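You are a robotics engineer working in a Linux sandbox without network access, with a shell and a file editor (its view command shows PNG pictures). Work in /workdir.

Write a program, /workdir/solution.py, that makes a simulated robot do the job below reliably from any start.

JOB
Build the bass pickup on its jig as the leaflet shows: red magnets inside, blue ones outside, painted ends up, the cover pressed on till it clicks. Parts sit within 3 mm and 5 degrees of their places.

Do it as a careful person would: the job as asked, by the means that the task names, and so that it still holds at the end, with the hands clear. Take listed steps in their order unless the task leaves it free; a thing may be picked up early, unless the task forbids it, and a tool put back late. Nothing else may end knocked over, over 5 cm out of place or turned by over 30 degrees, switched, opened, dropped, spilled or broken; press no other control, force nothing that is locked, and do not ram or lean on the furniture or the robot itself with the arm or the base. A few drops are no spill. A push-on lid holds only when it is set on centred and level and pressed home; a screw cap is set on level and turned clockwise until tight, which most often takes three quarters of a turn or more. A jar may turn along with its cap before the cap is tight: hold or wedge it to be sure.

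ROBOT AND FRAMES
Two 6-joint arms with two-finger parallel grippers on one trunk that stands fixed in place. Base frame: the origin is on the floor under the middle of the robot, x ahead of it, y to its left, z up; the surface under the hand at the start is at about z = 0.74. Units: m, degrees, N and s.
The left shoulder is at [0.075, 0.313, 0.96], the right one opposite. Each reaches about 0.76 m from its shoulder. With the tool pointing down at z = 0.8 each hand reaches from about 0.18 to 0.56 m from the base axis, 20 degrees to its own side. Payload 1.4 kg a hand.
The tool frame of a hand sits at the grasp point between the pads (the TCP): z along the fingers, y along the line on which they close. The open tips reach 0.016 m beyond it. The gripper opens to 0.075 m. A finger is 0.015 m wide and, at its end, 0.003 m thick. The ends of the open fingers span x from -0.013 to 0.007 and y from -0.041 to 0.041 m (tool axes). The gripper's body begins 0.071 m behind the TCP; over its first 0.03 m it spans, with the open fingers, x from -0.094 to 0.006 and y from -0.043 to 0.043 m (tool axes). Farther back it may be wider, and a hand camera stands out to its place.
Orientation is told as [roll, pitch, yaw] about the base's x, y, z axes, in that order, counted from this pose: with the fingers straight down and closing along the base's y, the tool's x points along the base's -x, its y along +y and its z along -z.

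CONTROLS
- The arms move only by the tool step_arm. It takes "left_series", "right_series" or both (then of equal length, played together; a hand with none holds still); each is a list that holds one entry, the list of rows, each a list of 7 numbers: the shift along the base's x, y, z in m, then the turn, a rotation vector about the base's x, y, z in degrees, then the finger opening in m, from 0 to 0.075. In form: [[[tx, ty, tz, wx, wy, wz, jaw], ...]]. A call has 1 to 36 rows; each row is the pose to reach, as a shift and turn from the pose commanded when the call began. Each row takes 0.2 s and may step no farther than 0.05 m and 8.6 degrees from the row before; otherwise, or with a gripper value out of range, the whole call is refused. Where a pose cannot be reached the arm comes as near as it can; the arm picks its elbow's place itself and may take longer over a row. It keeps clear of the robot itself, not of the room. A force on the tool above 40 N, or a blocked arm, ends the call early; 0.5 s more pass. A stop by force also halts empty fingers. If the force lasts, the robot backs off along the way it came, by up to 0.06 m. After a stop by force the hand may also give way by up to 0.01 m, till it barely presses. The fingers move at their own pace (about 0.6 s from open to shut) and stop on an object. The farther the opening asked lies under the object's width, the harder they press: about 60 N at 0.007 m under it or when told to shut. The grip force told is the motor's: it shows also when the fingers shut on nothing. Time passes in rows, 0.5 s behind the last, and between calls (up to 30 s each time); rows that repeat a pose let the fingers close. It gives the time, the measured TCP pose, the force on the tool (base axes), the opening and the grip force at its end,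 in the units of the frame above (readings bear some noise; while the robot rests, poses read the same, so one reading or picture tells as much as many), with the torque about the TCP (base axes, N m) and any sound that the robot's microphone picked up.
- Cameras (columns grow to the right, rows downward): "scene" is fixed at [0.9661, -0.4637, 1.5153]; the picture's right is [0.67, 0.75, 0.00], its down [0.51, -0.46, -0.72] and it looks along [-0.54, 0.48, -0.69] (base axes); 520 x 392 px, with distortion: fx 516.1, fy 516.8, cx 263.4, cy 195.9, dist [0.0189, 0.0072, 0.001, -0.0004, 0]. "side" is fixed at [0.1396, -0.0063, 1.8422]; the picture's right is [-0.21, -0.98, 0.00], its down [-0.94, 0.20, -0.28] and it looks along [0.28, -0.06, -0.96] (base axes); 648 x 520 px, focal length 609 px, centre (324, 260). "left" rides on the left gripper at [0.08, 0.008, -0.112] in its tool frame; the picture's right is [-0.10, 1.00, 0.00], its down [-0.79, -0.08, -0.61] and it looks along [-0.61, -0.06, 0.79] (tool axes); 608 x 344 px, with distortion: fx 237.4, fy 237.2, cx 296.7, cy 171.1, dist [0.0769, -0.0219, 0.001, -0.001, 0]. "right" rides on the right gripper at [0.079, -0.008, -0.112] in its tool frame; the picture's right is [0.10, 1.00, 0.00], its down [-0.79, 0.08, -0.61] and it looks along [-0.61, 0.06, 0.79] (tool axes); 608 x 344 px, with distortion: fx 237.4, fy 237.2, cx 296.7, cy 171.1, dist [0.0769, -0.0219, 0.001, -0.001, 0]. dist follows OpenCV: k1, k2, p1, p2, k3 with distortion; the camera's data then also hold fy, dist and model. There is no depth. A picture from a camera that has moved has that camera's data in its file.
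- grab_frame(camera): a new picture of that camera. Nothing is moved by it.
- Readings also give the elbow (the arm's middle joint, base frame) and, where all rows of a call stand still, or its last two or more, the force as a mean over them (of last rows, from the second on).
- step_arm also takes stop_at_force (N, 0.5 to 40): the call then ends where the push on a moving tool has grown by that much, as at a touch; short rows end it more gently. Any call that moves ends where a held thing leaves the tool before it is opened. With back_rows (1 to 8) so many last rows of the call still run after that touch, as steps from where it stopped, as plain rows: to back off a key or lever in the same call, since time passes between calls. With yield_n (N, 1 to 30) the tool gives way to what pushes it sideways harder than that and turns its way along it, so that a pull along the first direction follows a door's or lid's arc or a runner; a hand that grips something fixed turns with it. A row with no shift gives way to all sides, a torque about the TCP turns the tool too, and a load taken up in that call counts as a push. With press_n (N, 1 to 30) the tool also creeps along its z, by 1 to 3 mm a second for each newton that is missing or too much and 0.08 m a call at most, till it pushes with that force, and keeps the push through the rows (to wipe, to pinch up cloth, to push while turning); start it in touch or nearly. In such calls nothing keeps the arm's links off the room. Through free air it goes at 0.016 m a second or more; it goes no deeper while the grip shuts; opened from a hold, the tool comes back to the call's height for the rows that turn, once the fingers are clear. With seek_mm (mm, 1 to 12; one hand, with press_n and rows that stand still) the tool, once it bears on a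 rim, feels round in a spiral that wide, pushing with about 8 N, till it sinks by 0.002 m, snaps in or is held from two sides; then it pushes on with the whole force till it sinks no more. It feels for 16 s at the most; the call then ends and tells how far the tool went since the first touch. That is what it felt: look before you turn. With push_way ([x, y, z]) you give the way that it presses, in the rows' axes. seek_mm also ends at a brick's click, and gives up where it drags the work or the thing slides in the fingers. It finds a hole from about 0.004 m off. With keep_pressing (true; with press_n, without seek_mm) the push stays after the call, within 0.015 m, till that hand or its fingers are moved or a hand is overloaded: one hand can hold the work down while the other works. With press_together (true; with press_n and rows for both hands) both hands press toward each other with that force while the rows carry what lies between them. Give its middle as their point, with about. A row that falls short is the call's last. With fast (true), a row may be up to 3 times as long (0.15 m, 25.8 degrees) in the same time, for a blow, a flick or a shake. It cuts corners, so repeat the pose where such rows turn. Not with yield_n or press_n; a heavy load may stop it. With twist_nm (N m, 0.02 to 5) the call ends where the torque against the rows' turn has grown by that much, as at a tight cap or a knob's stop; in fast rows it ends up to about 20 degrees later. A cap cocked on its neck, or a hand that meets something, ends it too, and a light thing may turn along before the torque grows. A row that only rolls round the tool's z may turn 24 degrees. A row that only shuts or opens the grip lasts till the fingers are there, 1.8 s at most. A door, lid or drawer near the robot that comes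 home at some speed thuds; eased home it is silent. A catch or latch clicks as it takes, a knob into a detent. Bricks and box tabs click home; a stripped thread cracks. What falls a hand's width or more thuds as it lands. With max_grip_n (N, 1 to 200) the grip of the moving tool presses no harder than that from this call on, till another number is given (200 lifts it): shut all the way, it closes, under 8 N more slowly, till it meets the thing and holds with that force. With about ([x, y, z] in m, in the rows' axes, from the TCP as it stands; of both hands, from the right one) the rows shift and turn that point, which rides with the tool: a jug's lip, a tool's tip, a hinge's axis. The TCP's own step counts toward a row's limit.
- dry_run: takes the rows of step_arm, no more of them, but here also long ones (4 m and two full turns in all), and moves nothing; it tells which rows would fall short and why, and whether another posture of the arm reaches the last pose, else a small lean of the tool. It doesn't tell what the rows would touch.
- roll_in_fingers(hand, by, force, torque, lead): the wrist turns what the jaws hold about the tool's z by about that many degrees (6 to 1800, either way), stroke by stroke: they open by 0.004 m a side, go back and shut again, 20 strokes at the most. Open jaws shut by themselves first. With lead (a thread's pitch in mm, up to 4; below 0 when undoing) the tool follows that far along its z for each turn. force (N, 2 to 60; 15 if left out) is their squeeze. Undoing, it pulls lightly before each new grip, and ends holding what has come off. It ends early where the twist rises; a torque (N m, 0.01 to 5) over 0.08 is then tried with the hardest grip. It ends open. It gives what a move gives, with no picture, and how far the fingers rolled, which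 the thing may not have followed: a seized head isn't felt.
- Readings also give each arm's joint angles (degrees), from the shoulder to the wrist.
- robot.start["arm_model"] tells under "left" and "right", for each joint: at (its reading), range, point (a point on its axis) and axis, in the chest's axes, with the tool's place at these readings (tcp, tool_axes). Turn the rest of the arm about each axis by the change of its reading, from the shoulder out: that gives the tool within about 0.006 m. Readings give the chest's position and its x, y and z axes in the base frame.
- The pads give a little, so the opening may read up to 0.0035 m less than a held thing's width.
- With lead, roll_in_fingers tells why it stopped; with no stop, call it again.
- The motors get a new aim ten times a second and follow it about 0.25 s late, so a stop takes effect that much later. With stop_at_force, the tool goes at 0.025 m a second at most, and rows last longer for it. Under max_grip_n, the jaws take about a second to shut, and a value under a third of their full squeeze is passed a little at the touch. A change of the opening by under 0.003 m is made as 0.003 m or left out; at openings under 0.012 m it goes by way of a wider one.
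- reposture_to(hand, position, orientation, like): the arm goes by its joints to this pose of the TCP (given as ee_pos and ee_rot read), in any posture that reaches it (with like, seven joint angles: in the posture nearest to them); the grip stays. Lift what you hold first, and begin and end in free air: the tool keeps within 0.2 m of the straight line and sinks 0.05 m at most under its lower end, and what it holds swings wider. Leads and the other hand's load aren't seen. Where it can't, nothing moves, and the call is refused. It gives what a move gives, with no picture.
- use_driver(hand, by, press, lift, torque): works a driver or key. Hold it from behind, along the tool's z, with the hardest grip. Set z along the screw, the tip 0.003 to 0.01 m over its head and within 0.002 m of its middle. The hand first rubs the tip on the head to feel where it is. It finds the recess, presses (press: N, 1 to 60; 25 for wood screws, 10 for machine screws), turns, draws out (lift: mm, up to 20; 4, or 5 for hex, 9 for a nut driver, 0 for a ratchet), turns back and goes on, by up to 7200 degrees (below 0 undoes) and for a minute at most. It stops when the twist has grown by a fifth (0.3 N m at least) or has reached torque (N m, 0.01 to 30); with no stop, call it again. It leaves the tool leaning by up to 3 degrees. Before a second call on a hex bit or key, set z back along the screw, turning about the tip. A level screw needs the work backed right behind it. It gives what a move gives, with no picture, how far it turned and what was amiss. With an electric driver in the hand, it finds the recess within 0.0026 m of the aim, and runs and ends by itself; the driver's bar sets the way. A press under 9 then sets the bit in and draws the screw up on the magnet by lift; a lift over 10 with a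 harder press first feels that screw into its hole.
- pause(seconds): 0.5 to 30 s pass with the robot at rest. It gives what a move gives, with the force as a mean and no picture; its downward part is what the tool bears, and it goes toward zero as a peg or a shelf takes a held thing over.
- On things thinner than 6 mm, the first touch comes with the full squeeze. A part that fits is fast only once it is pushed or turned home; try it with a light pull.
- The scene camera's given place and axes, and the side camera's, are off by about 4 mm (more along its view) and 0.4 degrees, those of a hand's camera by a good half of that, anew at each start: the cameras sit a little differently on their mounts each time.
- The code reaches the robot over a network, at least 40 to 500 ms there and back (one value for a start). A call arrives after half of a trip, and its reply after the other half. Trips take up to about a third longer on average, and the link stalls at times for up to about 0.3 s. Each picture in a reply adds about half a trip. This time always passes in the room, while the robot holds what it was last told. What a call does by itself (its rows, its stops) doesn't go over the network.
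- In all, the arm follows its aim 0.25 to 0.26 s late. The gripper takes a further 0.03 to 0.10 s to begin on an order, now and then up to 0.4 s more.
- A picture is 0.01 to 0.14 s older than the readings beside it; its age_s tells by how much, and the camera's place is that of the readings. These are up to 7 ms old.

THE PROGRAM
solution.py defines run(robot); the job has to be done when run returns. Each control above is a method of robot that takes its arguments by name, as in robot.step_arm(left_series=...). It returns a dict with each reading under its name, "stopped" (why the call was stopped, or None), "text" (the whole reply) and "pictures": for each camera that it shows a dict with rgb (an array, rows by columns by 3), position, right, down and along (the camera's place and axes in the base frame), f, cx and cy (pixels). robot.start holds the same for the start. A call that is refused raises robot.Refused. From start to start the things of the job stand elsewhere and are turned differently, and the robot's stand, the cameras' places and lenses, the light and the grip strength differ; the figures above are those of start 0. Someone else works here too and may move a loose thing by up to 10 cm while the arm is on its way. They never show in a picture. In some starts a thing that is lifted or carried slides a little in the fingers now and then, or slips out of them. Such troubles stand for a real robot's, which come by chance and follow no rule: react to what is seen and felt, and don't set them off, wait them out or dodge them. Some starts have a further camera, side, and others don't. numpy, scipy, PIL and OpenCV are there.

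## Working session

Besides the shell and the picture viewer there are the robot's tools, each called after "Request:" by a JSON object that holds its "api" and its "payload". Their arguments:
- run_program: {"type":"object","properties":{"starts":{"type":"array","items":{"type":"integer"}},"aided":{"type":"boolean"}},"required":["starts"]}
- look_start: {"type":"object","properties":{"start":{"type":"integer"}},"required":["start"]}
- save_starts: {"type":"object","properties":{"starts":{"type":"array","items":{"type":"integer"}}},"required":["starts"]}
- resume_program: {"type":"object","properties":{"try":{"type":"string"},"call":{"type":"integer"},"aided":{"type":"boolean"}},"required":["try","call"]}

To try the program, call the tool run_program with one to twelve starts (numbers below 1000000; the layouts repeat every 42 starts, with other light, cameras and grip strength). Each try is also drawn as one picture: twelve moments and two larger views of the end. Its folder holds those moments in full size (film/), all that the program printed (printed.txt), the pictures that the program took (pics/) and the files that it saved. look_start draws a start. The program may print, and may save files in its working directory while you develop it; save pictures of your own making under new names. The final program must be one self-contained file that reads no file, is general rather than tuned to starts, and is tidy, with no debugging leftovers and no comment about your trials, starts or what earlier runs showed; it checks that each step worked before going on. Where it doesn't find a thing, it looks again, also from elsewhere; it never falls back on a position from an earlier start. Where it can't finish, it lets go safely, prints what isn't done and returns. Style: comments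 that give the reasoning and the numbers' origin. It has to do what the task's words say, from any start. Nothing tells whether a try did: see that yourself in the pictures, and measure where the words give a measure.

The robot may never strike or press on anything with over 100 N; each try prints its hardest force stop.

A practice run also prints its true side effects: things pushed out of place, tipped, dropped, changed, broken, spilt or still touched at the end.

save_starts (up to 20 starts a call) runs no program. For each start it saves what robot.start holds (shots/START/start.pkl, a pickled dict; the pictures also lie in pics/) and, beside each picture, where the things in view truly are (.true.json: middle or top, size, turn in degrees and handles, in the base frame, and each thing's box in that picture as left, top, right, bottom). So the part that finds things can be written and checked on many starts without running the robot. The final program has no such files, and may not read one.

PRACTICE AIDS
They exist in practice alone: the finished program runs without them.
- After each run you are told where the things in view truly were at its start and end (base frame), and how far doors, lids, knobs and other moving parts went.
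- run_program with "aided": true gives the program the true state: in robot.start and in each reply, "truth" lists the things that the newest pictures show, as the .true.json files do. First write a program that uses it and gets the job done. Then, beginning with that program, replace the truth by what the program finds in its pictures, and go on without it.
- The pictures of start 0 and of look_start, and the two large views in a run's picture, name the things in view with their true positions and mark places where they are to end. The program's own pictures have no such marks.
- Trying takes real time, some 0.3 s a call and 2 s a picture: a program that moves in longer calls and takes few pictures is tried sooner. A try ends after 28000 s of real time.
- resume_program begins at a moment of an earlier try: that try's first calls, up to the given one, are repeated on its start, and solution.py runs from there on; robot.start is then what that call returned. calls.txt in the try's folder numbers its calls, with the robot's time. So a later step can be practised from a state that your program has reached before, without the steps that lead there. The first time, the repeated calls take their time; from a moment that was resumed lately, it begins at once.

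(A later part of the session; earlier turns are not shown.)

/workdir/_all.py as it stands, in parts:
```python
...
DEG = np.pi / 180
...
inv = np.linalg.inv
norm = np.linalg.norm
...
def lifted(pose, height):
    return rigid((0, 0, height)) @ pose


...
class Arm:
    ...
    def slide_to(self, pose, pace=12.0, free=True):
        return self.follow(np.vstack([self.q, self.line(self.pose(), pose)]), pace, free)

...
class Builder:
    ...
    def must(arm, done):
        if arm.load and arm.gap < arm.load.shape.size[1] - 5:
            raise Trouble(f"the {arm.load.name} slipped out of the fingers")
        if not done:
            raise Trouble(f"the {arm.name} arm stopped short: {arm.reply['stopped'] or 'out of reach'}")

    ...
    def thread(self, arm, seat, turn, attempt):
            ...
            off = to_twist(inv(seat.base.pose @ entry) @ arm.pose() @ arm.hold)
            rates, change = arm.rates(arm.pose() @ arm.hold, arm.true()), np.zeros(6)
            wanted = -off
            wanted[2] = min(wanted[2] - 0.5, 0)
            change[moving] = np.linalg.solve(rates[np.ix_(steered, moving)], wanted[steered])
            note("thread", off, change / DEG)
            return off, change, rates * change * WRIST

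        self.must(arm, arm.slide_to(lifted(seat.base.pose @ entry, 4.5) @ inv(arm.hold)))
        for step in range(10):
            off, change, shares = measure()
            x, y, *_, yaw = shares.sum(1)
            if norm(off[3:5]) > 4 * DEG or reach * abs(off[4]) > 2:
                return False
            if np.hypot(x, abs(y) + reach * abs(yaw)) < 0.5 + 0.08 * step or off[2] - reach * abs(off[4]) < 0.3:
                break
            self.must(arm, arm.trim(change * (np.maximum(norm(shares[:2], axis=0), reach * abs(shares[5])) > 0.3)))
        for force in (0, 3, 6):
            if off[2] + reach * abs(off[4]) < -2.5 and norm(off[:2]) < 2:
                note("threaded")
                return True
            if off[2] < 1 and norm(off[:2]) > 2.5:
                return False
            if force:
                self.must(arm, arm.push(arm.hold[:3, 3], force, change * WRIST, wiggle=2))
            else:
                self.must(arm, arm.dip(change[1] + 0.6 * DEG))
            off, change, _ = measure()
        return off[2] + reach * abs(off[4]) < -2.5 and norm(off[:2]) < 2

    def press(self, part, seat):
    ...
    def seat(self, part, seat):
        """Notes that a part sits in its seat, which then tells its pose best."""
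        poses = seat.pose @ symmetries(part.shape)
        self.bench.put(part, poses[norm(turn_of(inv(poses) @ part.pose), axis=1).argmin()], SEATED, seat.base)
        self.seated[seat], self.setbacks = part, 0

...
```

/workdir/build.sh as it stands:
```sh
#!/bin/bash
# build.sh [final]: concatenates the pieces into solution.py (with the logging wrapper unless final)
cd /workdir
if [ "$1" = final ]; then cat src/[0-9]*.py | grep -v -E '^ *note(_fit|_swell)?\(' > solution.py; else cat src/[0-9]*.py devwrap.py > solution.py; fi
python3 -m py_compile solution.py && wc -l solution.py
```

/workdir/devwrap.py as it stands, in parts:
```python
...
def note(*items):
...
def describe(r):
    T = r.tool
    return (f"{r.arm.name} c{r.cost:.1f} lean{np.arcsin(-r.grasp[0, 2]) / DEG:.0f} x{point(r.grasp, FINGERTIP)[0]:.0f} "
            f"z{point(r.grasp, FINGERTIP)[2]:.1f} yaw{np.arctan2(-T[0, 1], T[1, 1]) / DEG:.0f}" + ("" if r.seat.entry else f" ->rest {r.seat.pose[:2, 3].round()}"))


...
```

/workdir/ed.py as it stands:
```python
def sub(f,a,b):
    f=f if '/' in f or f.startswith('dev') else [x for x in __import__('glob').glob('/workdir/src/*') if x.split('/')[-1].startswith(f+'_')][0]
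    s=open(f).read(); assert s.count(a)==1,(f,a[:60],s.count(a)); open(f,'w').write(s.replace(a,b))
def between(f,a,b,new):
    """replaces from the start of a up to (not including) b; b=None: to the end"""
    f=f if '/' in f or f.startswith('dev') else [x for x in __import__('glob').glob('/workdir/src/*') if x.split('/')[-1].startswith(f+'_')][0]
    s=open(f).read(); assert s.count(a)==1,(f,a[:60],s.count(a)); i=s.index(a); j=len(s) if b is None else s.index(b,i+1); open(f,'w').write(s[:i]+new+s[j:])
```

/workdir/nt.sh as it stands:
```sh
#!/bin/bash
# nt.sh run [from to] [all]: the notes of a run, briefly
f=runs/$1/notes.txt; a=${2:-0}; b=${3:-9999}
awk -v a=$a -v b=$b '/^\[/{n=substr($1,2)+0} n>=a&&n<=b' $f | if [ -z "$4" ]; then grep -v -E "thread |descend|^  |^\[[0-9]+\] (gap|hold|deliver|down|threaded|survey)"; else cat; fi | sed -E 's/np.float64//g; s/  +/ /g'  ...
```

View /workdir/v/m.png

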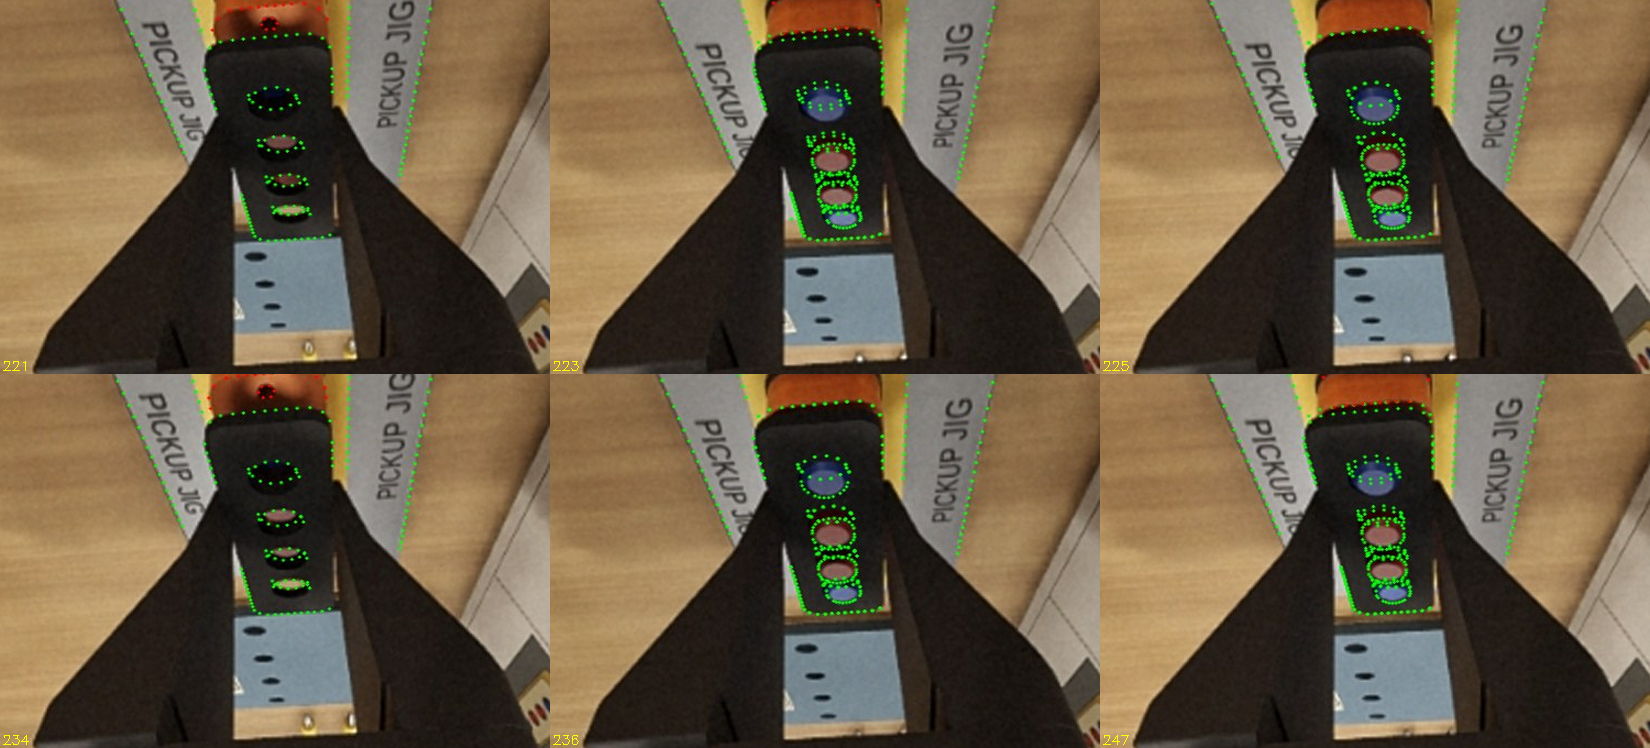

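```bash
cd /workdir && cat > e3.py <<'E'
from ed import *
sub('6','''        self.must(arm, arm.slide_to(lifted(seat.base.pose @ entry, 4.5) @ inv(arm.hold)))
''','''        def on_guides(off):
            """Deeper than it could get on top of them. An error along the line of sight shows both beside and below."""
            beside = norm(off[:2])
            return beside < 5 and off[2] + reach * abs(off[4]) < -2.5 - max(beside - 1.5, 0)

        self.must(arm, arm.slide_to(lifted(seat.base.pose @ entry, 4.5) @ inv(arm.hold)))
''')
sub('6','''            if off[2] + reach * abs(off[4]) < -2.5 and norm(off[:2]) < 2:
                note("threaded")
                return True
            if off[2] < 1 and norm(off[:2]) > 2.5:
                return False
''','''            if on_guides(off) or off[2] < 1 and norm(off[:2]) > 3.5:
                break
''')
sub('6','''        return off[2] + reach * abs(off[4]) < -2.5 and norm(off[:2]) < 2
''','''        note("threaded" if on_guides(off) else "missed")
        return on_guides(off)
''')
sub('devwrap.py','lean{np.arcsin(-r.grasp[0, 2]) / DEG:.0f}','lean{np.arcsin(-r.grasp[0, 2] * np.sign(r.grasp[1, 1])) / DEG:.0f}')
E
python3 e3.py && ./build.sh && cat st.py
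```

```text
1858 solution.py
"""st.py prefix [word]: per route the attempts"""
import sys,glob,re
rows=[]
for d in sorted(sum((glob.glob(f'/workdir/runs/{p}*') for p in sys.argv[1].split(',')),[])):
    cur=None
    for l in open(d+'/notes.txt'):
        m=re.match(r'\[(\d+)\] (\S+)(.*)',l)
        if not m:continue
        k,w,rest=int(m[1]),m[2],m[3]
        if w=='route':
            cur=dict(run=d.split('/')[-1].replace('start',''),k=k,name=re.sub(' (left|right).*','',rest).strip(),arm=re.search('left|right',rest)[0][0],lean=int(re.search(r'lean(-?\d+)',rest)[1]),ev='',rest='rest' in rest);rows.append(cur)
        elif cur and w in('descend','deliver','thread','threaded','slid','TROUBLE','left','down'):
            cur['ev']+={'descend':'v','deliver':' D','thread':'.','threaded':'T','slid':'s','TROUBLE':'!','left':'L','down':'_'}[w]
            if w in('left','TROUBLE'):cur=None
for r in sorted(rows,key=lambda r:r['lean']):
    if len(sys.argv)<3 or sys.argv[2] in r['name']:print(r['run'],r['k'],r['name'][:5],r['arm'],r['lean'],'R'*r['rest'],r['ev'][:90])
```

Request:
{"api": "run_program", "payload": {"starts": [2,3,5,11,20,22,29,38]}}

```text
start 2: the program ran to its end; ended at 1618 s after 841 calls; force stops 0; side effects: none; picture: runs/027_start2/film.png
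truly, at the start (base frame, m): brass baseplate middle [0.482, 0.254, 0.756], turned -171.0 degrees; copper coil middle [0.632, -0.342, 0.759], turned 119.0 degrees; short magnet middle [0.479, -0.353, 0.752], turned -163.0 degrees; tall magnet middle [0.478, -0.298, 0.753], turned 131.0 degrees; tall magnet middle [0.487, -0.234, 0.753], turned 35.0 degrees; short magnet middle [0.54, -0.331, 0.756], turned -90.0 degrees; top plate middle [0.569, 0.154, 0.759], turned -3.0 degrees; pickup cover middle [0.565, 0.084, 0.76], turned -3.0 degrees; red patch plug middle [0.56, 0.335, 0.747], turned -178.0 degrees; red patch lead middle [0.581, 0.459, 0.743]; yellow patch plug middle [0.56, -0.436, 0.747], turned 2.0 degrees; red patch plug middle [0.6, 0.335, 0.747], turned -178.0 degrees; yellow patch lead middle [0.58, -0.559, 0.743]; yellow patch plug middle [0.6, -0.436, 0.747], turned 2.0 degrees; green patch plug middle [0.64, 0.335, 0.747], turned -178.0 degrees; green patch lead middle [0.66, 0.459, 0.743]
truly, at the end (base frame, m): brass baseplate middle [0.57, -0.051, 0.763], turned 90.0 degrees; copper coil middle [0.569, -0.051, 0.768], turned -90.0 degrees; short magnet middle [0.569, -0.08, 0.773], turned 45.0 degrees; tall magnet middle [0.57, -0.041, 0.774], turned -38.0 degrees; tall magnet middle [0.57, -0.06, 0.774], turned -142.0 degrees; short magnet middle [0.569, -0.022, 0.773], turned 75.0 degrees; top plate middle [0.569, -0.051, 0.777], turned -90.0 degrees; pickup cover middle [0.57, -0.051, 0.771], turned 90.0 degrees; red patch plug middle [0.56, 0.335, 0.747], turned -178.0 degrees; yellow patch plug middle [0.56, -0.436, 0.747], turned 2.0 degrees; red patch lead middle [0.581, 0.459, 0.743]; red patch plug middle [0.6, 0.335, 0.747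], turned -178.0 degrees; magnet board middle [0.57, -0.265, 0.746], turned -90.0 degrees; yellow patch plug middle [0.6, -0.436, 0.747], turned 2.0 degrees; yellow patch lead middle [0.58, -0.559, 0.743]; green patch plug middle [0.64, 0.335, 0.747], turned -178.0 degrees
truly, parts that move: middle fret slides from 0 (shut) to 2 (open) mm: 0 at the start, 0 to 0 on the way, 0 at the end
Setback: the blue magnet does not go down
Setback: the red magnet is not where it was
The pickup is built and its cover has clicked.
cpu 174 s, calls 841, t 1617.4

start 3: the program ran to its end; ended at 1764 s after 837 calls; force stops 0; side effects: none; picture: runs/027_start3/film.png
truly, at the start (base frame, m): brass baseplate middle [0.573, 0.288, 0.764], turned 25.0 degrees; copper coil middle [0.547, -0.307, 0.757], turned -23.0 degrees; short magnet middle [0.54, -0.193, 0.756], turned -90.0 degrees; tall magnet middle [0.476, -0.125, 0.753], turned 99.0 degrees; tall magnet middle [0.515, -0.122, 0.753], turned 28.0 degrees; short magnet middle [0.475, -0.22, 0.752], turned -173.0 degrees; top plate middle [0.566, 0.198, 0.759], turned 3.0 degrees; pickup cover middle [0.521, 0.141, 0.76], turned -4.0 degrees; yellow patch plug middle [0.56, -0.386, 0.747], turned 2.0 degrees; red patch plug middle [0.56, 0.385, 0.747], turned -178.0 degrees; yellow patch lead middle [0.58, -0.509, 0.743]; red patch lead middle [0.581, 0.509, 0.743]; yellow patch plug middle [0.6, -0.386, 0.747], turned 2.0 degrees; red patch plug middle [0.6, 0.385, 0.747], turned -178.0 degrees
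truly, at the end (base frame, m): brass baseplate middle [0.569, -0.001, 0.763], turned -90.0 degrees; copper coil middle [0.569, -0.001, 0.768], turned 90.0 degrees; short magnet middle [0.57, 0.028, 0.773], turned -166.0 degrees; tall magnet middle [0.57, 0.009, 0.774], turned 137.0 degrees; tall magnet middle [0.569, -0.012, 0.774], turned 42.0 degrees; short magnet middle [0.569, -0.03, 0.773], turned -15.0 degrees; top plate middle [0.566, 0.198, 0.759], turned 3.0 degrees; pickup cover middle [0.521, 0.141, 0.76], turned -4.0 degrees; red patch plug middle [0.56, 0.385, 0.747], turned -178.0 degrees; yellow patch plug middle [0.56, -0.386, 0.747], turned 2.0 degrees; red patch plug middle [0.6, 0.385, 0.747], turned -178.0 degrees; red patch lead middle [0.581, 0.509, 0.743]; yellow patch plug middle [0.6, -0.386, 0.747], turned 2.0 degrees; yellow patch lead middle [0.58, -0.509, 0.743]; plate board middle [0.56, 0.201, 0.748], turned -87.0 degrees; magnet board middle [0.569, -0.215, 0.746], turned -90.0 degrees
truly, parts that move: middle fret slides from 0 (shut) to 2 (open) mm: 0 at the start, 0 to 0 on the way, 0 at the end
Setback: the coil slipped out of the fingers
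Setback: the blue magnet does not go down
Setback: the red magnet does not go down
Setback: the red magnet is not where it was
Setback: the red magnet is not where it was
Setback: no hand gets at the red magnet
Setback: the fingers did not close on the red magnet
Setback: the fingers did not close on the red magnet
Setback: the red magnet is not where it was
Not done: magnets, top plate, cover
cpu 284 s, calls 837, t 1764.3

start 5: the program ran to its end; ended at 613 s after 356 calls; force stops 0; side effects: none; picture: runs/027_start5/film.png
truly, at the start (base frame, m): brass baseplate middle [0.521, 0.178, 0.761], turned 167.0 degrees; copper coil middle [0.379, -0.273, 0.755], turned 38.0 degrees; short magnet middle [0.379, -0.36, 0.746], turned 85.0 degrees; tall magnet middle [0.377, -0.395, 0.753], turned 52.0 degrees; tall magnet middle [0.523, -0.216, 0.753], turned -125.0 degrees; short magnet middle [0.476, -0.41, 0.752], turned 149.0 degrees; top plate middle [0.466, 0.096, 0.759], turned -3.0 degrees; pickup cover middle [0.462, 0.026, 0.76], turned -3.0 degrees; red patch lead middle [0.481, 0.409, 0.743]; pickup jig middle [0.47, -0.1, 0.753], turned -90.0 degrees; red patch plug middle [0.46, 0.285, 0.747], turned -178.0 degrees; magnet board middle [0.47, -0.315, 0.746], turned -90.0 degrees; red patch plug middle [0.5, 0.285, 0.747], turned -178.0 degrees; green patch lead middle [0.56, 0.409, 0.743]; green patch plug middle [0.54, 0.285, 0.747], turned -178.0 degrees; pickup leaflet middle [0.634, -0.1, 0.883], turned -90.0 degrees
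truly, at the end (base frame, m): brass baseplate middle [0.469, -0.1, 0.763], turned 90.0 degrees; copper coil middle [0.47, -0.101, 0.768], turned 90.0 degrees; short magnet middle [0.47, -0.071, 0.773], turned -13.0 degrees; tall magnet middle [0.469, -0.091, 0.774], turned 139.0 degrees; tall magnet middle [0.47, -0.111, 0.774], turned -105.0 degrees; short magnet middle [0.469, -0.13, 0.773], turned -120.0 degrees; top plate middle [0.469, -0.1, 0.777], turned -90.0 degrees; pickup cover middle [0.469, -0.1, 0.771], turned 89.0 degrees; red patch lead middle [0.481, 0.409, 0.743]; red patch plug middle [0.46, 0.285, 0.747], turned -178.0 degrees; yellow patch plug middle [0.46, -0.486, 0.747], turned 2.0 degrees; magnet board middle [0.47, -0.315, 0.746], turned -90.0 degrees; red patch plug middle [0.5, 0.285, 0.747], turned -178.0 degrees; yellow patch plug middle [0.5, -0.486, 0.747], turned 2.0 degrees; green patch plug middle [0.54, 0.285, 0.747], turned -178.0 degrees; blue patch plug middle [0.54, -0.486, 0.747], turned 2.0 degrees
truly, parts that move: middle fret slides from 0 (shut) to 2 (open) mm: 0 at the start, 0 to 0 on the way, 0 at the end
Setback: the blue magnet is not where it was left
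The pickup is built and its cover has clicked.
cpu 94 s, calls 356, t 613.1

start 11: the program ran to its end; ended at 976 s after 551 calls; force stops 0; side effects: none; picture: runs/027_start11/film.png
truly, at the start (base frame, m): brass baseplate middle [0.584, 0.295, 0.762], turned 106.0 degrees; copper coil middle [0.608, -0.249, 0.759], turned 15.0 degrees; short magnet middle [0.496, -0.261, 0.752], turned -21.0 degrees; tall magnet middle [0.541, -0.115, 0.753], turned -28.0 degrees; tall magnet middle [0.491, -0.18, 0.753], turned -118.0 degrees; short magnet middle [0.514, -0.107, 0.746], turned 155.0 degrees; top plate middle [0.577, 0.211, 0.759], turned 0.0 degrees; pickup cover middle [0.461, 0.25, 0.75], turned -95.0 degrees; yellow patch plug middle [0.56, -0.386, 0.747], turned 2.0 degrees; yellow patch lead middle [0.58, -0.509, 0.743]; yellow patch plug middle [0.6, -0.386, 0.747], turned 2.0 degrees; red patch plug middle [0.56, 0.385, 0.747], turned -178.0 degrees; red patch lead middle [0.581, 0.509, 0.743]; red patch plug middle [0.6, 0.385, 0.747], turned -178.0 degrees; blue patch plug middle [0.64, -0.386, 0.747], turned 2.0 degrees; magnet board middle [0.57, -0.215, 0.746], turned -90.0 degrees
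truly, at the end (base frame, m): brass baseplate middle [0.57, -0.001, 0.763], turned 90.0 degrees; copper coil middle [0.57, -0.001, 0.768], turned 90.0 degrees; short magnet middle [0.57, -0.03, 0.773], turned -8.0 degrees; tall magnet middle [0.57, 0.009, 0.774], turned 16.0 degrees; tall magnet middle [0.57, -0.011, 0.774], turned -50.0 degrees; short magnet middle [0.57, 0.029, 0.773], turned 75.0 degrees; top plate middle [0.57, -0.001, 0.777], turned -89.0 degrees; pickup cover middle [0.57, -0.001, 0.771], turned 91.0 degrees; red patch plug middle [0.56, 0.385, 0.747], turned -178.0 degrees; yellow patch plug middle [0.56, -0.386, 0.747], turned 2.0 degrees; red patch plug middle [0.6, 0.385, 0.747], turned -178.0 degrees; red patch lead middle [0.581, 0.509, 0.743]; yellow patch plug middle [0.6, -0.386, 0.747], turned 2.0 degrees; yellow patch lead middle [0.58, -0.509, 0.743]; magnet board middle [0.57, -0.215, 0.746], turned -90.0 degrees; plate board middle [0.57, 0.215, 0.748], turned -90.0 degrees
Setback: the red magnet does not go down
The pickup is built and its cover has clicked.
cpu 139 s, calls 551, t 975.5

start 20: the program ran to its end; ended at 1323 s after 700 calls; force stops 0; side effects: none; picture: runs/027_start20/film.png
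truly, at the start (base frame, m): brass baseplate middle [0.488, 0.351, 0.757], turned -163.0 degrees; copper coil middle [0.534, -0.182, 0.759], turned 174.0 degrees; short magnet middle [0.546, -0.143, 0.756], turned -90.0 degrees; tall magnet middle [0.497, -0.061, 0.753], turned -127.0 degrees; tall magnet middle [0.49, -0.127, 0.753], turned -57.0 degrees; short magnet middle [0.546, -0.231, 0.756], turned -90.0 degrees; top plate middle [0.576, 0.262, 0.759], turned 0.0 degrees; pickup cover middle [0.576, 0.192, 0.76], turned 0.0 degrees; yellow patch plug middle [0.56, -0.335, 0.747], turned 2.0 degrees; yellow patch lead middle [0.58, -0.459, 0.743]; yellow patch plug middle [0.6, -0.335, 0.747], turned 2.0 degrees; blue patch plug middle [0.64, -0.335, 0.747], turned 2.0 degrees; red patch plug middle [0.56, 0.435, 0.747], turned -178.0 degrees; blue patch lead middle [0.66, -0.459, 0.743]; red patch lead middle [0.58, 0.559, 0.743]; magnet board middle [0.576, -0.165, 0.746], turned -90.0 degrees
truly, at the end (base frame, m): brass baseplate middle [0.569, 0.051, 0.763], turned -90.0 degrees; copper coil middle [0.569, 0.05, 0.768], turned -90.0 degrees; short magnet middle [0.57, 0.08, 0.773], turned 87.0 degrees; tall magnet middle [0.569, 0.06, 0.774], turned -114.0 degrees; tall magnet middle [0.569, 0.041, 0.774], turned -15.0 degrees; short magnet middle [0.569, 0.021, 0.773], turned -43.0 degrees; top plate middle [0.386, 0.003, 0.742], turned 46.0 degrees; pickup cover middle [0.577, 0.192, 0.76], turned 0.0 degrees; yellow patch plug middle [0.56, -0.335, 0.747], turned 2.0 degrees; red patch plug middle [0.56, 0.435, 0.747], turned -178.0 degrees; yellow patch lead middle [0.58, -0.459, 0.743]; yellow patch plug middle [0.6, -0.335, 0.747], turned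 2.0 degrees; plate board middle [0.57, 0.265, 0.748], turned -90.0 degrees; red patch plug middle [0.6, 0.435, 0.747], turned -178.0 degrees; red patch lead middle [0.58, 0.559, 0.743]; blue patch plug middle [0.64, -0.335, 0.747], turned 2.0 degrees
truly, parts that move: middle fret slides from 0 (shut) to 2 (open) mm: 0 at the start, 0 to 0 on the way, 0 at the end
Setback: the blue magnet does not go down
Setback: the top plate lies so in the hand that it can't go to its seat
Setback: the top plate slipped out of the fingers
Setback: the top plate lies so in the hand that it can't go to its seat
Setback: the top plate lies so in the hand that it can't go to its seat
Setback: the top plate lies so in the hand that it can't go to its seat
Setback: the top plate lies so in the hand that it can't go to its seat
Setback: the top plate lies so in the hand that it can't go to its seat
Not done: top plate, cover
cpu 240 s, calls 700, t 1323.3

start 22: the program ran to its end; ended at 2467 s after 1305 calls; force stops 0; side effects: none; picture: runs/027_start22/film.png
truly, at the start (base frame, m): brass baseplate middle [0.525, 0.367, 0.762], turned 174.0 degrees; copper coil middle [0.594, -0.205, 0.758], turned -153.0 degrees; short magnet middle [0.603, -0.013, 0.752], turned 16.0 degrees; tall magnet middle [0.492, -0.208, 0.753], turned 51.0 degrees; tall magnet middle [0.48, -0.112, 0.753], turned -151.0 degrees; short magnet middle [0.478, -0.17, 0.752], turned -54.0 degrees; top plate middle [0.568, 0.313, 0.759], turned -3.0 degrees; pickup cover middle [0.508, 0.22, 0.758], turned 177.0 degrees; yellow patch lead middle [0.58, -0.409, 0.743]; yellow patch plug middle [0.56, -0.285, 0.747], turned 2.0 degrees; yellow patch plug middle [0.6, -0.285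, 0.747], turned 2.0 degrees; blue patch plug middle [0.64, -0.285, 0.747], turned 2.0 degrees; blue patch lead middle [0.66, -0.409, 0.743]; red patch plug middle [0.56, 0.485, 0.747], turned -178.0 degrees
truly, at the end (base frame, m): 
truly, parts that move: middle fret slides from 0 (shut) to 2 (open) mm: 0 at the start, 0 to 0 on the way, 0 at the end
Setback: the red magnet does not go down
Setback: the blue magnet does not go down
Setback: the blue magnet does not go down
Setback: the blue magnet does not go down
Setback: the cover slipped out of the fingers
Setback: the cream part is not found
Setback: the cream part is not found
Setback: the cream part is not found
Setback: the cream part is not found
Setback: the cream part is not found
Setback: the cream part is not found
Not done: cover
cpu 390 s, calls 1305, t 2467.3

start 29: the program ran to its end; ended at 650 s after 350 calls; force stops 0; side effects: none; picture: runs/027_start29/film.png
truly, at the start (base frame, m): brass baseplate middle [0.403, 0.32, 0.76], turned 158.0 degrees; copper coil middle [0.47, -0.209, 0.759], turned -65.0 degrees; short magnet middle [0.417, -0.056, 0.746], turned -179.0 degrees; tall magnet middle [0.462, -0.066, 0.753], turned 179.0 degrees; tall magnet middle [0.377, -0.238, 0.753], turned 139.0 degrees; short magnet middle [0.39, -0.175, 0.752], turned -172.0 degrees; top plate middle [0.47, 0.259, 0.759], turned 3.0 degrees; pickup cover middle [0.474, 0.189, 0.76], turned 3.0 degrees; yellow patch plug middle [0.46, -0.336, 0.747], turned 2.0 degrees; yellow patch lead middle [0.48, -0.459, 0.743]; pickup jig middle [0.47, 0.05, 0.753], turned -90.0 degrees; plate board middle [0.464, 0.261, 0.748], turned -87.0 degrees; yellow patch plug middle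 [0.5, -0.336, 0.747], turned 2.0 degrees; blue patch plug middle [0.54, -0.336, 0.747], turned 2.0 degrees; blue patch lead middle [0.56, -0.459, 0.743]; pickup leaflet middle [0.634, 0.05, 0.883], turned -90.0 degrees
truly, at the end (base frame, m): brass baseplate middle [0.471, 0.05, 0.763], turned 90.0 degrees; copper coil middle [0.47, 0.049, 0.768], turned 90.0 degrees; short magnet middle [0.47, 0.079, 0.773], turned -76.0 degrees; tall magnet middle [0.47, 0.039, 0.774], turned -1.0 degrees; tall magnet middle [0.47, 0.059, 0.774], turned 59.0 degrees; short magnet middle [0.47, 0.02, 0.773], turned -18.0 degrees; top plate middle [0.47, 0.049, 0.777], turned -90.0 degrees; pickup cover middle [0.471, 0.05, 0.771], turned -90.0 degrees; yellow patch plug middle [0.46, -0.336, 0.747], turned 2.0 degrees; red patch plug middle [0.46, 0.435, 0.747], turned -178.0 degrees; yellow patch lead middle [0.48, -0.459, 0.743]; yellow patch plug middle [0.5, -0.336, 0.747], turned 2.0 degrees; red patch plug middle [0.5, 0.435, 0.747], turned -178.0 degrees; plate board middle [0.464, 0.262, 0.748], turned -87.0 degrees; red patch lead middle [0.481, 0.559, 0.743]; blue patch plug middle [0.54, -0.336, 0.747], turned 2.0 degrees
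Setback: the blue magnet slipped out of the fingers
The pickup is built and its cover has clicked.
cpu 85 s, calls 350, t 649.8

start 38: the program ran to its end; ended at 802 s after 392 calls; force stops 0; side effects: none; picture: runs/027_start38/film.png
truly, at the start (base frame, m): brass baseplate middle [0.399, 0.228, 0.758], turned -142.0 degrees; copper coil middle [0.489, -0.184, 0.759], turned -154.0 degrees; short magnet middle [0.376, -0.273, 0.752], turned 161.0 degrees; tall magnet middle [0.384, -0.202, 0.753], turned -146.0 degrees; tall magnet middle [0.398, -0.355, 0.753], turned 47.0 degrees; short magnet middle [0.452, -0.37, 0.746], turned 124.0 degrees; top plate middle [0.477, 0.162, 0.759], turned 0.0 degrees; pickup cover middle [0.443, 0.056, 0.757], turned 178.0 degrees; magnet board middle [0.47, -0.265, 0.746], turned -90.0 degrees; plate board middle [0.47, 0.165, 0.748], turned -90.0 degrees; pickup jig middle [0.47, -0.05, 0.753], turned -90.0 degrees; yellow patch plug middle [0.46, -0.436, 0.747], turned 2.0 degrees; yellow patch plug middle [0.5, -0.436, 0.747], turned 2.0 degrees; pickup leaflet middle [0.634, -0.05, 0.883], turned -90.0 degrees; red patch plug middle [0.46, 0.335, 0.747], turned -178.0 degrees; blue patch plug middle [0.54, -0.436, 0.747], turned 2.0 degrees
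truly, at the end (base frame, m): brass baseplate middle [0.47, -0.05, 0.763], turned 90.0 degrees; copper coil middle [0.47, -0.051, 0.768], turned -90.0 degrees; short magnet middle [0.47, -0.08, 0.773], turned -105.0 degrees; tall magnet middle [0.47, -0.061, 0.774], turned -25.0 degrees; tall magnet middle [0.47, -0.041, 0.774], turned 152.0 degrees; short magnet middle [0.47, -0.022, 0.773], turned 31.0 degrees; top plate middle [0.47, -0.051, 0.777], turned -90.0 degrees; pickup cover middle [0.47, -0.05, 0.771], turned -90.0 degrees; yellow patch plug middle [0.46, -0.436, 0.747], turned 2.0 degrees; red patch plug middle [0.46, 0.335, 0.747], turned -178.0 degrees; red patch lead middle [0.481, 0.459, 0.743]; yellow patch plug middle [0.5, -0.436, 0.747], turned 2.0 degrees; magnet board middle [0.47, -0.265, 0.746], turned -90.0 degrees; red patch plug middle [0.5, 0.335, 0.747], turned -178.0 degrees; yellow patch lead middle [0.48, -0.559, 0.743]; blue patch plug middle [0.54, -0.436, 0.747], turned 2.0 degrees
truly, parts that move: middle fret slides from 0 (shut) to 2 (open) mm: 0 at the start, 0 to 0 on the way, 0 at the end
Setback: the baseplate slipped out of the fingers
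Setback: the coil is not where it was
Setback: the blue magnet slipped out of the fingers
The pickup is built and its cover has clicked.
cpu 122 s, calls 392, t 801.5
```

```bash
cd /workdir
ls runs | tail -9; python3 st.py 027 magnet | cut -c1-130; python3 st.py 027 | grep -v -E " (red m|blue ) " | cut -c1-130
```

```text
026_start9
027_start11
027_start2
027_start20
027_start22
027_start29
027_start3
027_start38
027_start5
027_3 676 red m r -44 R vvvvv D_L
027_3 769 red m r -44 R vvv D_L
027_5 229 blue  l -44 R v D_L
027_11 363 blue  l -36 R v D_L
027_22 483 blue  l -36  vvvvv D...... Ds........... D...... D...... D....... D...... D......!
027_29 177 blue  l -36 R vv D!
027_29 215 blue  l -36 R vv D_L
027_3 662 red m r -36 R !
027_3 737 red m l -36 R vvv!
027_38 247 blue  r -36 R v D_L
027_5 164 blue  r -36 R vv D_L
027_20 149 blue  r -32  vv D...... D..... Ds...... D....... D.... D.... D.....!
027_20 346 red m l -32  vvv Ds....... D....... D.....TL
027_20 115 red m l -28  vv Ds......T_L
027_20 283 blue  l -28  vs D...... D....... D......T__L
027_20 446 blue  l -28  v D......T__L
027_11 446 blue  r -24  vv D......TL
027_20 413 blue  r 4 R vvvv D_L
027_22 390 red m r 4 R v D_L
027_22 437 blue  r 4 R v D_L
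027_29 88 blue  r 4  vvvv D.....TL
027_38 140 blue  r 4  v!
027_38 167 red m r 4  vv D...T_L
027_38 197 blue  r 4  v D....TL
027_38 221 red m r 4  v D....T_L
027_38 265 blue  r 4  vv D....T_L
027_5 73 red m r 4  vvvvv D....T_L
027_5 114 red m r 4  v D...T_L
027_5 137 blue  r 4  v D.....T_L
027_5 187 blue  r 4  v D....T__!
027_5 247 blue  r 4  v D....TL
027_29 239 blue  l 8  v D.....T__ D.......T_L
027_29 126 red m r 12  v D....T_L
027_29 152 red m r 16  v D.....TL
027_11 184 red m r 24  v D.....TL
027_11 222 red m r 24  vvv D........ D....... D. D....... D...... D...... D....!
027_2 144 blue  r 24  vv D....T_L
027_2 188 blue  r 24  vv D...... D....... D.... D...... D........ D..T_L
027_2 303 blue  r 24  v D...... D......... D....... D....... D...... D....... D......!
027_22 456 blue  l 24  v D....T_L
027_3 319 blue  l 24  v D. D....T_L
027_2 458 red m r 28  vv D.... D.....T_L
027_22 139 red m l 28  vvv D............. D.............T__ D......... D......T__ D............ D.......T__ D....
027_22 360 red m l 28  v D.....T_L
027_22 948 blue  l 28  v D.....T__L
027_3 601 red m l 28  v D.... D....T_L
027_11 380 blue  l 32  v D....T_L
027_11 406 red m l 32  vv D...T__ D...T_L
027_2 528 red m r 32  v D.....T_L
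027_2 558 blue  r 32  v D.....T__L
027_2 604 blue  r 32  vvv D....... D...T__ D........T__ D.... D..T__L
027_22 410 red m l 32  v D....T_L
027_22 650 blue  l 32  v D.....T__ D......T__ D....T__ D.......T__ D...T__ D.....T__ D....T__!
027_22 805 blue  l 32  v D....T__ D.....T__ D....T__ D...T__ D......T__ D...T__ D...T__!
027_3 106 blue  r 32  v D..........TL
027_3 156 blue  r 32  v D........... D....... D..... D........ D....... D.... D...........!
027_3 349 red m r 32  v D.... D....TL
027_3 403 red m r 32  vv D...... D......... D......... D...... D......... D........ D.........!
027_3 712 red m r 32  v!
027_3 795 red m r 32  vv D.....TL
027_2 712 blue  r 36  v D.....TL
027_22 105 red m l 36  v D..T_L
027_3 574 red m r 52 R v!
027_11 479 top p l -48  v D.....TL
027_3 47 coil r -48  v D!
027_11 115 coil r -44  v D. D..... D....... D.... D....TL
027_2 789 cover r -44  vv D.....T_L
027_3 78 coil r -44  v D.....TL
027_11 47 basep l -40  v D......TL
027_11 76 coil r -40  vvv D.......TL
027_2 70 coil r -40  v D....T__L
027_3 15 basep l -40  vvv D...TL
027_22 979 top p l -36  v D...T__L
027_22 1005 cover l -32  vvv D!
027_5 15 basep l -24  v D.......TL
027_5 273 top p l -24  v D......T__L
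027_29 58 coil r -20  v D......TL
027_38 52 basep l -20  vv D.......T_L
027_22 55 coil r -16 R v D_L
027_38 15 basep l -16  vvv!
027_38 296 top p l -16  v D.... D...T_L
027_38 333 cover r -16  v D....... D...T_L
027_20 479 top p l -12 R v D_L
027_5 307 cover r -12  v D..T__L
027_2 737 top p l -8 R vvv D_L
027_29 15 basep l -8  vvvv D.......TL
027_20 15 basep l -4 R vv D_L
027_20 65 coil r -4 R v D_L
027_38 111 coil r -4  v D......TL
027_2 15 basep l 0 R v D_L
027_29 289 top p l 0  v D...TL
027_29 310 cover l 0  v D...T_L
027_38 90 coil r 0  !
027_5 46 coil r 0  v D.....TL
027_22 15 basep l 12  v D.... D.....T_L
027_2 34 basep r 20  vv D.......TL
027_22 74 coil l 20  vv D.....TL
027_2 98 coil r 28  vvvvv D......T_L
027_2 764 top p r 28  v D....TL
027_20 38 basep l 28  v D......TL
027_11 506 cover l 32  v D....T__L
027_20 84 coil l 36  v D.......TL
027_20 496 top p l 36  v D!
027_20 529 top p l 36  v D!
027_20 565 top p l 36  v D!
027_20 603 top p l 36  v D!
027_20 641 top p l 36  v D!
027_20 677 top p l 36  v D!
```

```bash
cd /workdir && ./nt.sh 027_start2 303 360 a | cut -c1-105; echo; ./nt.sh 027_start22 650 700 a | cut -c1-105; echo; ./nt.sh 027_start11 222 265 a | cut -c1-105
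```

```text
[303] pressed 1.99 11.52 0.03
[303] route blue magnet right c1.2 lean24 x-2 z12.9 yaw90
[310] descend blue magnet [ 0.94 -0.92 -0.58] -0.94
[311] gap 10.70
[313] hold [-0.04 -0.14 0.01 -0.15 -0.01 0.00]
[313] deliver 2.47 5.50
[318] thread [-0.72 0.87 8.37 -0.12 0.32 0.05] [ 0.00 0.96 0.00 -0.46 0.17 0.00]
[320] thread [-1.14 2.18 8.74 0.26 0.36 0.11] [ 0.00 0.97 0.00 -0.15 0.22 0.00]
[322] thread [-1.15 2.80 8.51 0.40 0.32 0.08] [0.00 0.95 0.00 0.02 0.18 0.00]
[324] thread [-2.74 3.51 8.65 0.31 0.90 0.10] [0.00 0.84 0.00 0.37 0.65 0.00]
[326] thread [-2.65 3.34 8.41 -0.05 0.99 -0.13] [0.00 0.82 0.00 0.35 0.62 0.00]
[328] thread [-2.80 3.79 8.36 -0.39 1.18 -0.52] [0.00 0.81 0.00 0.49 0.62 0.00]
[328] missed
[329] deliver 2.29 5.50
[333] thread [-0.41 0.88 8.29 0.13 0.14 0.04] [ 0.00 0.98 0.00 -0.50 0.07 0.00]
[335] thread [-0.93 2.41 9.14 0.53 0.29 0.10] [ 0.00 1.04 0.00 -0.16 0.14 0.00]
[337] thread [-0.64 4.09 8.90 0.95 0.08 0.08] [ 0.00 1.03 0.00 0.21 -0.07 0.00]
[339] thread [-1.10 6.00 12.51 1.26 0.15 0.06] [ 0.00 1.41 0.00 0.40 -0.05 0.00]
[341] thread [-1.05 5.52 12.50 1.14 0.12 0.08] [ 0.00 1.41 0.00 0.29 -0.03 0.00]
[343] thread [-0.82 4.47 12.43 0.87 0.06 0.07] [ 0.00 1.42 0.00 0.03 -0.03 0.00]
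[345] thread [-1.42 3.32 8.28 0.33 0.39 0.07] [0.00 0.90 0.00 0.19 0.23 0.00]
[347] thread [-1.40 3.29 8.39 0.18 0.40 -0.05] [0.00 0.91 0.00 0.18 0.22 0.00]
[349] thread [-1.57 3.35 8.25 0.10 0.27 -0.14] [0.00 0.88 0.00 0.23 0.28 0.00]
[349] missed
[350] deliver 2.24 5.50
[354] thread [-1.02 -0.46 8.11 -0.19 0.40 0.02] [ 0.00 0.91 0.00 -0.72 0.37 0.00]
[356] thread [-1.28 2.27 8.44 0.55 0.38 0.07] [ 0.00 0.93 0.00 -0.09 0.27 0.00]
[358] thread [-1.29 2.66 8.40 0.64 0.34 0.06] [ 0.00 0.93 0.00 -0.00 0.24 0.00]
[360] thread [-1.29 2.78 8.41 0.68 0.31 0.07] [0.00 0.93 0.00 0.03 0.24 0.00]

[650] survey 
 jig [568.70 96.80 740.50] -90 0 
 plate board [559.00 313.00 740.00] -92 0 
 magnet board [ 570.80 -118.10 740.00] -90 0 
 baseplate [568.00 96.70 756.10] 90 0 
 coil [567.80 96.80 760.80] 90 1 
 top plate [564.80 309.90 757.50] 178 3 
 cover [506.10 219.30 747.60] 177 15 
 blue magnet [389.80 -1.40 740.00] 0 0 
 red magnet [567.40 106.40 761.40] -135 1 
 red magnet [567.40 87.50 760.80] 90 1 
 blue magnet [567.00 125.60 760.80] 90 2
[650] route blue magnet left c1.7 lean32 x-2 z13.2 yaw-150
[659] descend blue magnet [-0.07 -1.20 -1.26] 1.01
[660] gap 10.50
[662] hold [ 0.12 -0.10 0.05 -0.01 0.72 -0.00]
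[662] deliver 1.57 6.50
[668] thread [ 0.37 -0.67 5.46 0.15 -0.21 0.04] [ 0.00 0.72 0.00 -0.43 -0.18 0.00]
[670] thread [ 0.47 -1.05 4.48 0.04 -0.42 0.09] [ 0.00 0.62 0.00 -0.26 -0.24 0.00]
[672] thread [ 0.35 -1.43 3.17 -0.19 -0.38 0.08] [ 0.00 0.46 0.00 -0.04 -0.23 0.00]
[674] thread [ 0.46 0.37 -2.31 0.39 -0.48 0.06] [ 0.00 0.05 0.00 -0.17 -0.15 0.00]
[676] thread [ 0.41 0.57 -4.70 0.55 -0.63 0.14] [ 0.00 0.04 0.00 -0.21 -0.11 0.00]
[676] threaded
[678] down 1.40 10.60 0.01
[680] down 1.36 9.73 0.01
[681] deliver 1.59 6.50
[685] thread [-0.38 0.81 4.88 0.16 0.09 0.01] [ 0.00 0.58 0.00 -0.63 0.21 0.00]
[687] thread [-0.46 1.18 4.10 0.14 0.03 0.01] [ 0.00 0.48 0.00 -0.64 0.27 0.00]
[689] thread [-0.97 -0.84 3.62 -0.41 0.14 0.01] [ 0.00 0.38 0.00 -0.02 0.31 0.00]
[691] thread [-0.66 -0.98 3.29 -0.45 -0.01 0.04] [ 0.00 0.37 0.00 -0.00 0.18 0.00]
[693] thread [-0.39 0.54 -1.43 0.04 -0.07 0.02] [ 0.00 -0.04 0.00 -0.07 0.19 0.00]
[695] thread [-0.03 0.67 -4.28 0.19 -0.43 0.17] [ 0.00 -0.00 0.00 -0.16 0.07 0.00]
[695] threaded
[697] down 1.51 10.52 0.02
[699] down 1.50 10.05 0.01
[700] deliver 1.58 6.50

[222] pressed 1.49 12.07 0.02
[222] route red magnet right c1.9 lean24 x-2 z15.9 yaw119
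[228] descend red magnet [1.63 0.76 2.26] -1.81
[232] descend red magnet [0.75 0.46 2.40] -0.89
[236] descend red magnet [0.61 0.12 1.01] -0.60
[237] gap 10.60
[239] hold [-0.03 0.19 -0.00 0.13 0.04 -0.00]
[239] deliver 2.78 5.50
[243] thread [-7.59 -0.96 12.41 0.01 2.96 -0.38] [ 0.00 0.92 0.00 0.28 -2.18 0.00]
[245] thread [-6.01 -1.82 12.51 -0.30 2.56 -0.25] [ 0.00 1.05 0.00 0.21 -1.59 0.00]
[247] thread [-4.76 -2.00 12.24 -0.32 2.02 -0.15] [ 0.00 1.10 0.00 0.08 -1.19 0.00]
[249] thread [-4.70 -2.26 12.21 -0.42 2.01 -0.14] [ 0.00 1.10 0.00 0.13 -1.15 0.00]
[251] thread [-2.04 -3.98 15.09 -0.90 1.15 0.03] [ 0.00 1.62 0.00 -0.14 -0.15 0.00]
[253] thread [-4.18 -4.46 12.09 -0.59 2.16 0.00] [ 0.00 1.13 0.00 0.53 -0.73 0.00]
[255] thread [-4.69 -4.34 11.87 -0.58 2.48 -0.26] [ 0.00 1.07 0.00 0.59 -0.90 0.00]
[257] thread [-4.82 -4.35 11.72 -0.57 2.74 -0.48] [ 0.00 1.05 0.00 0.62 -0.94 0.00]
[257] missed
[258] deliver 2.48 5.50
[262] thread [-3.35 -1.92 11.95 -0.14 1.36 0.16] [ 0.00 1.16 0.00 -0.10 -0.78 0.00]
[264] thread [-2.72 -4.37 12.08 -0.77 1.11 0.23] [ 0.00 1.23 0.00 0.30 -0.33 0.00]
```

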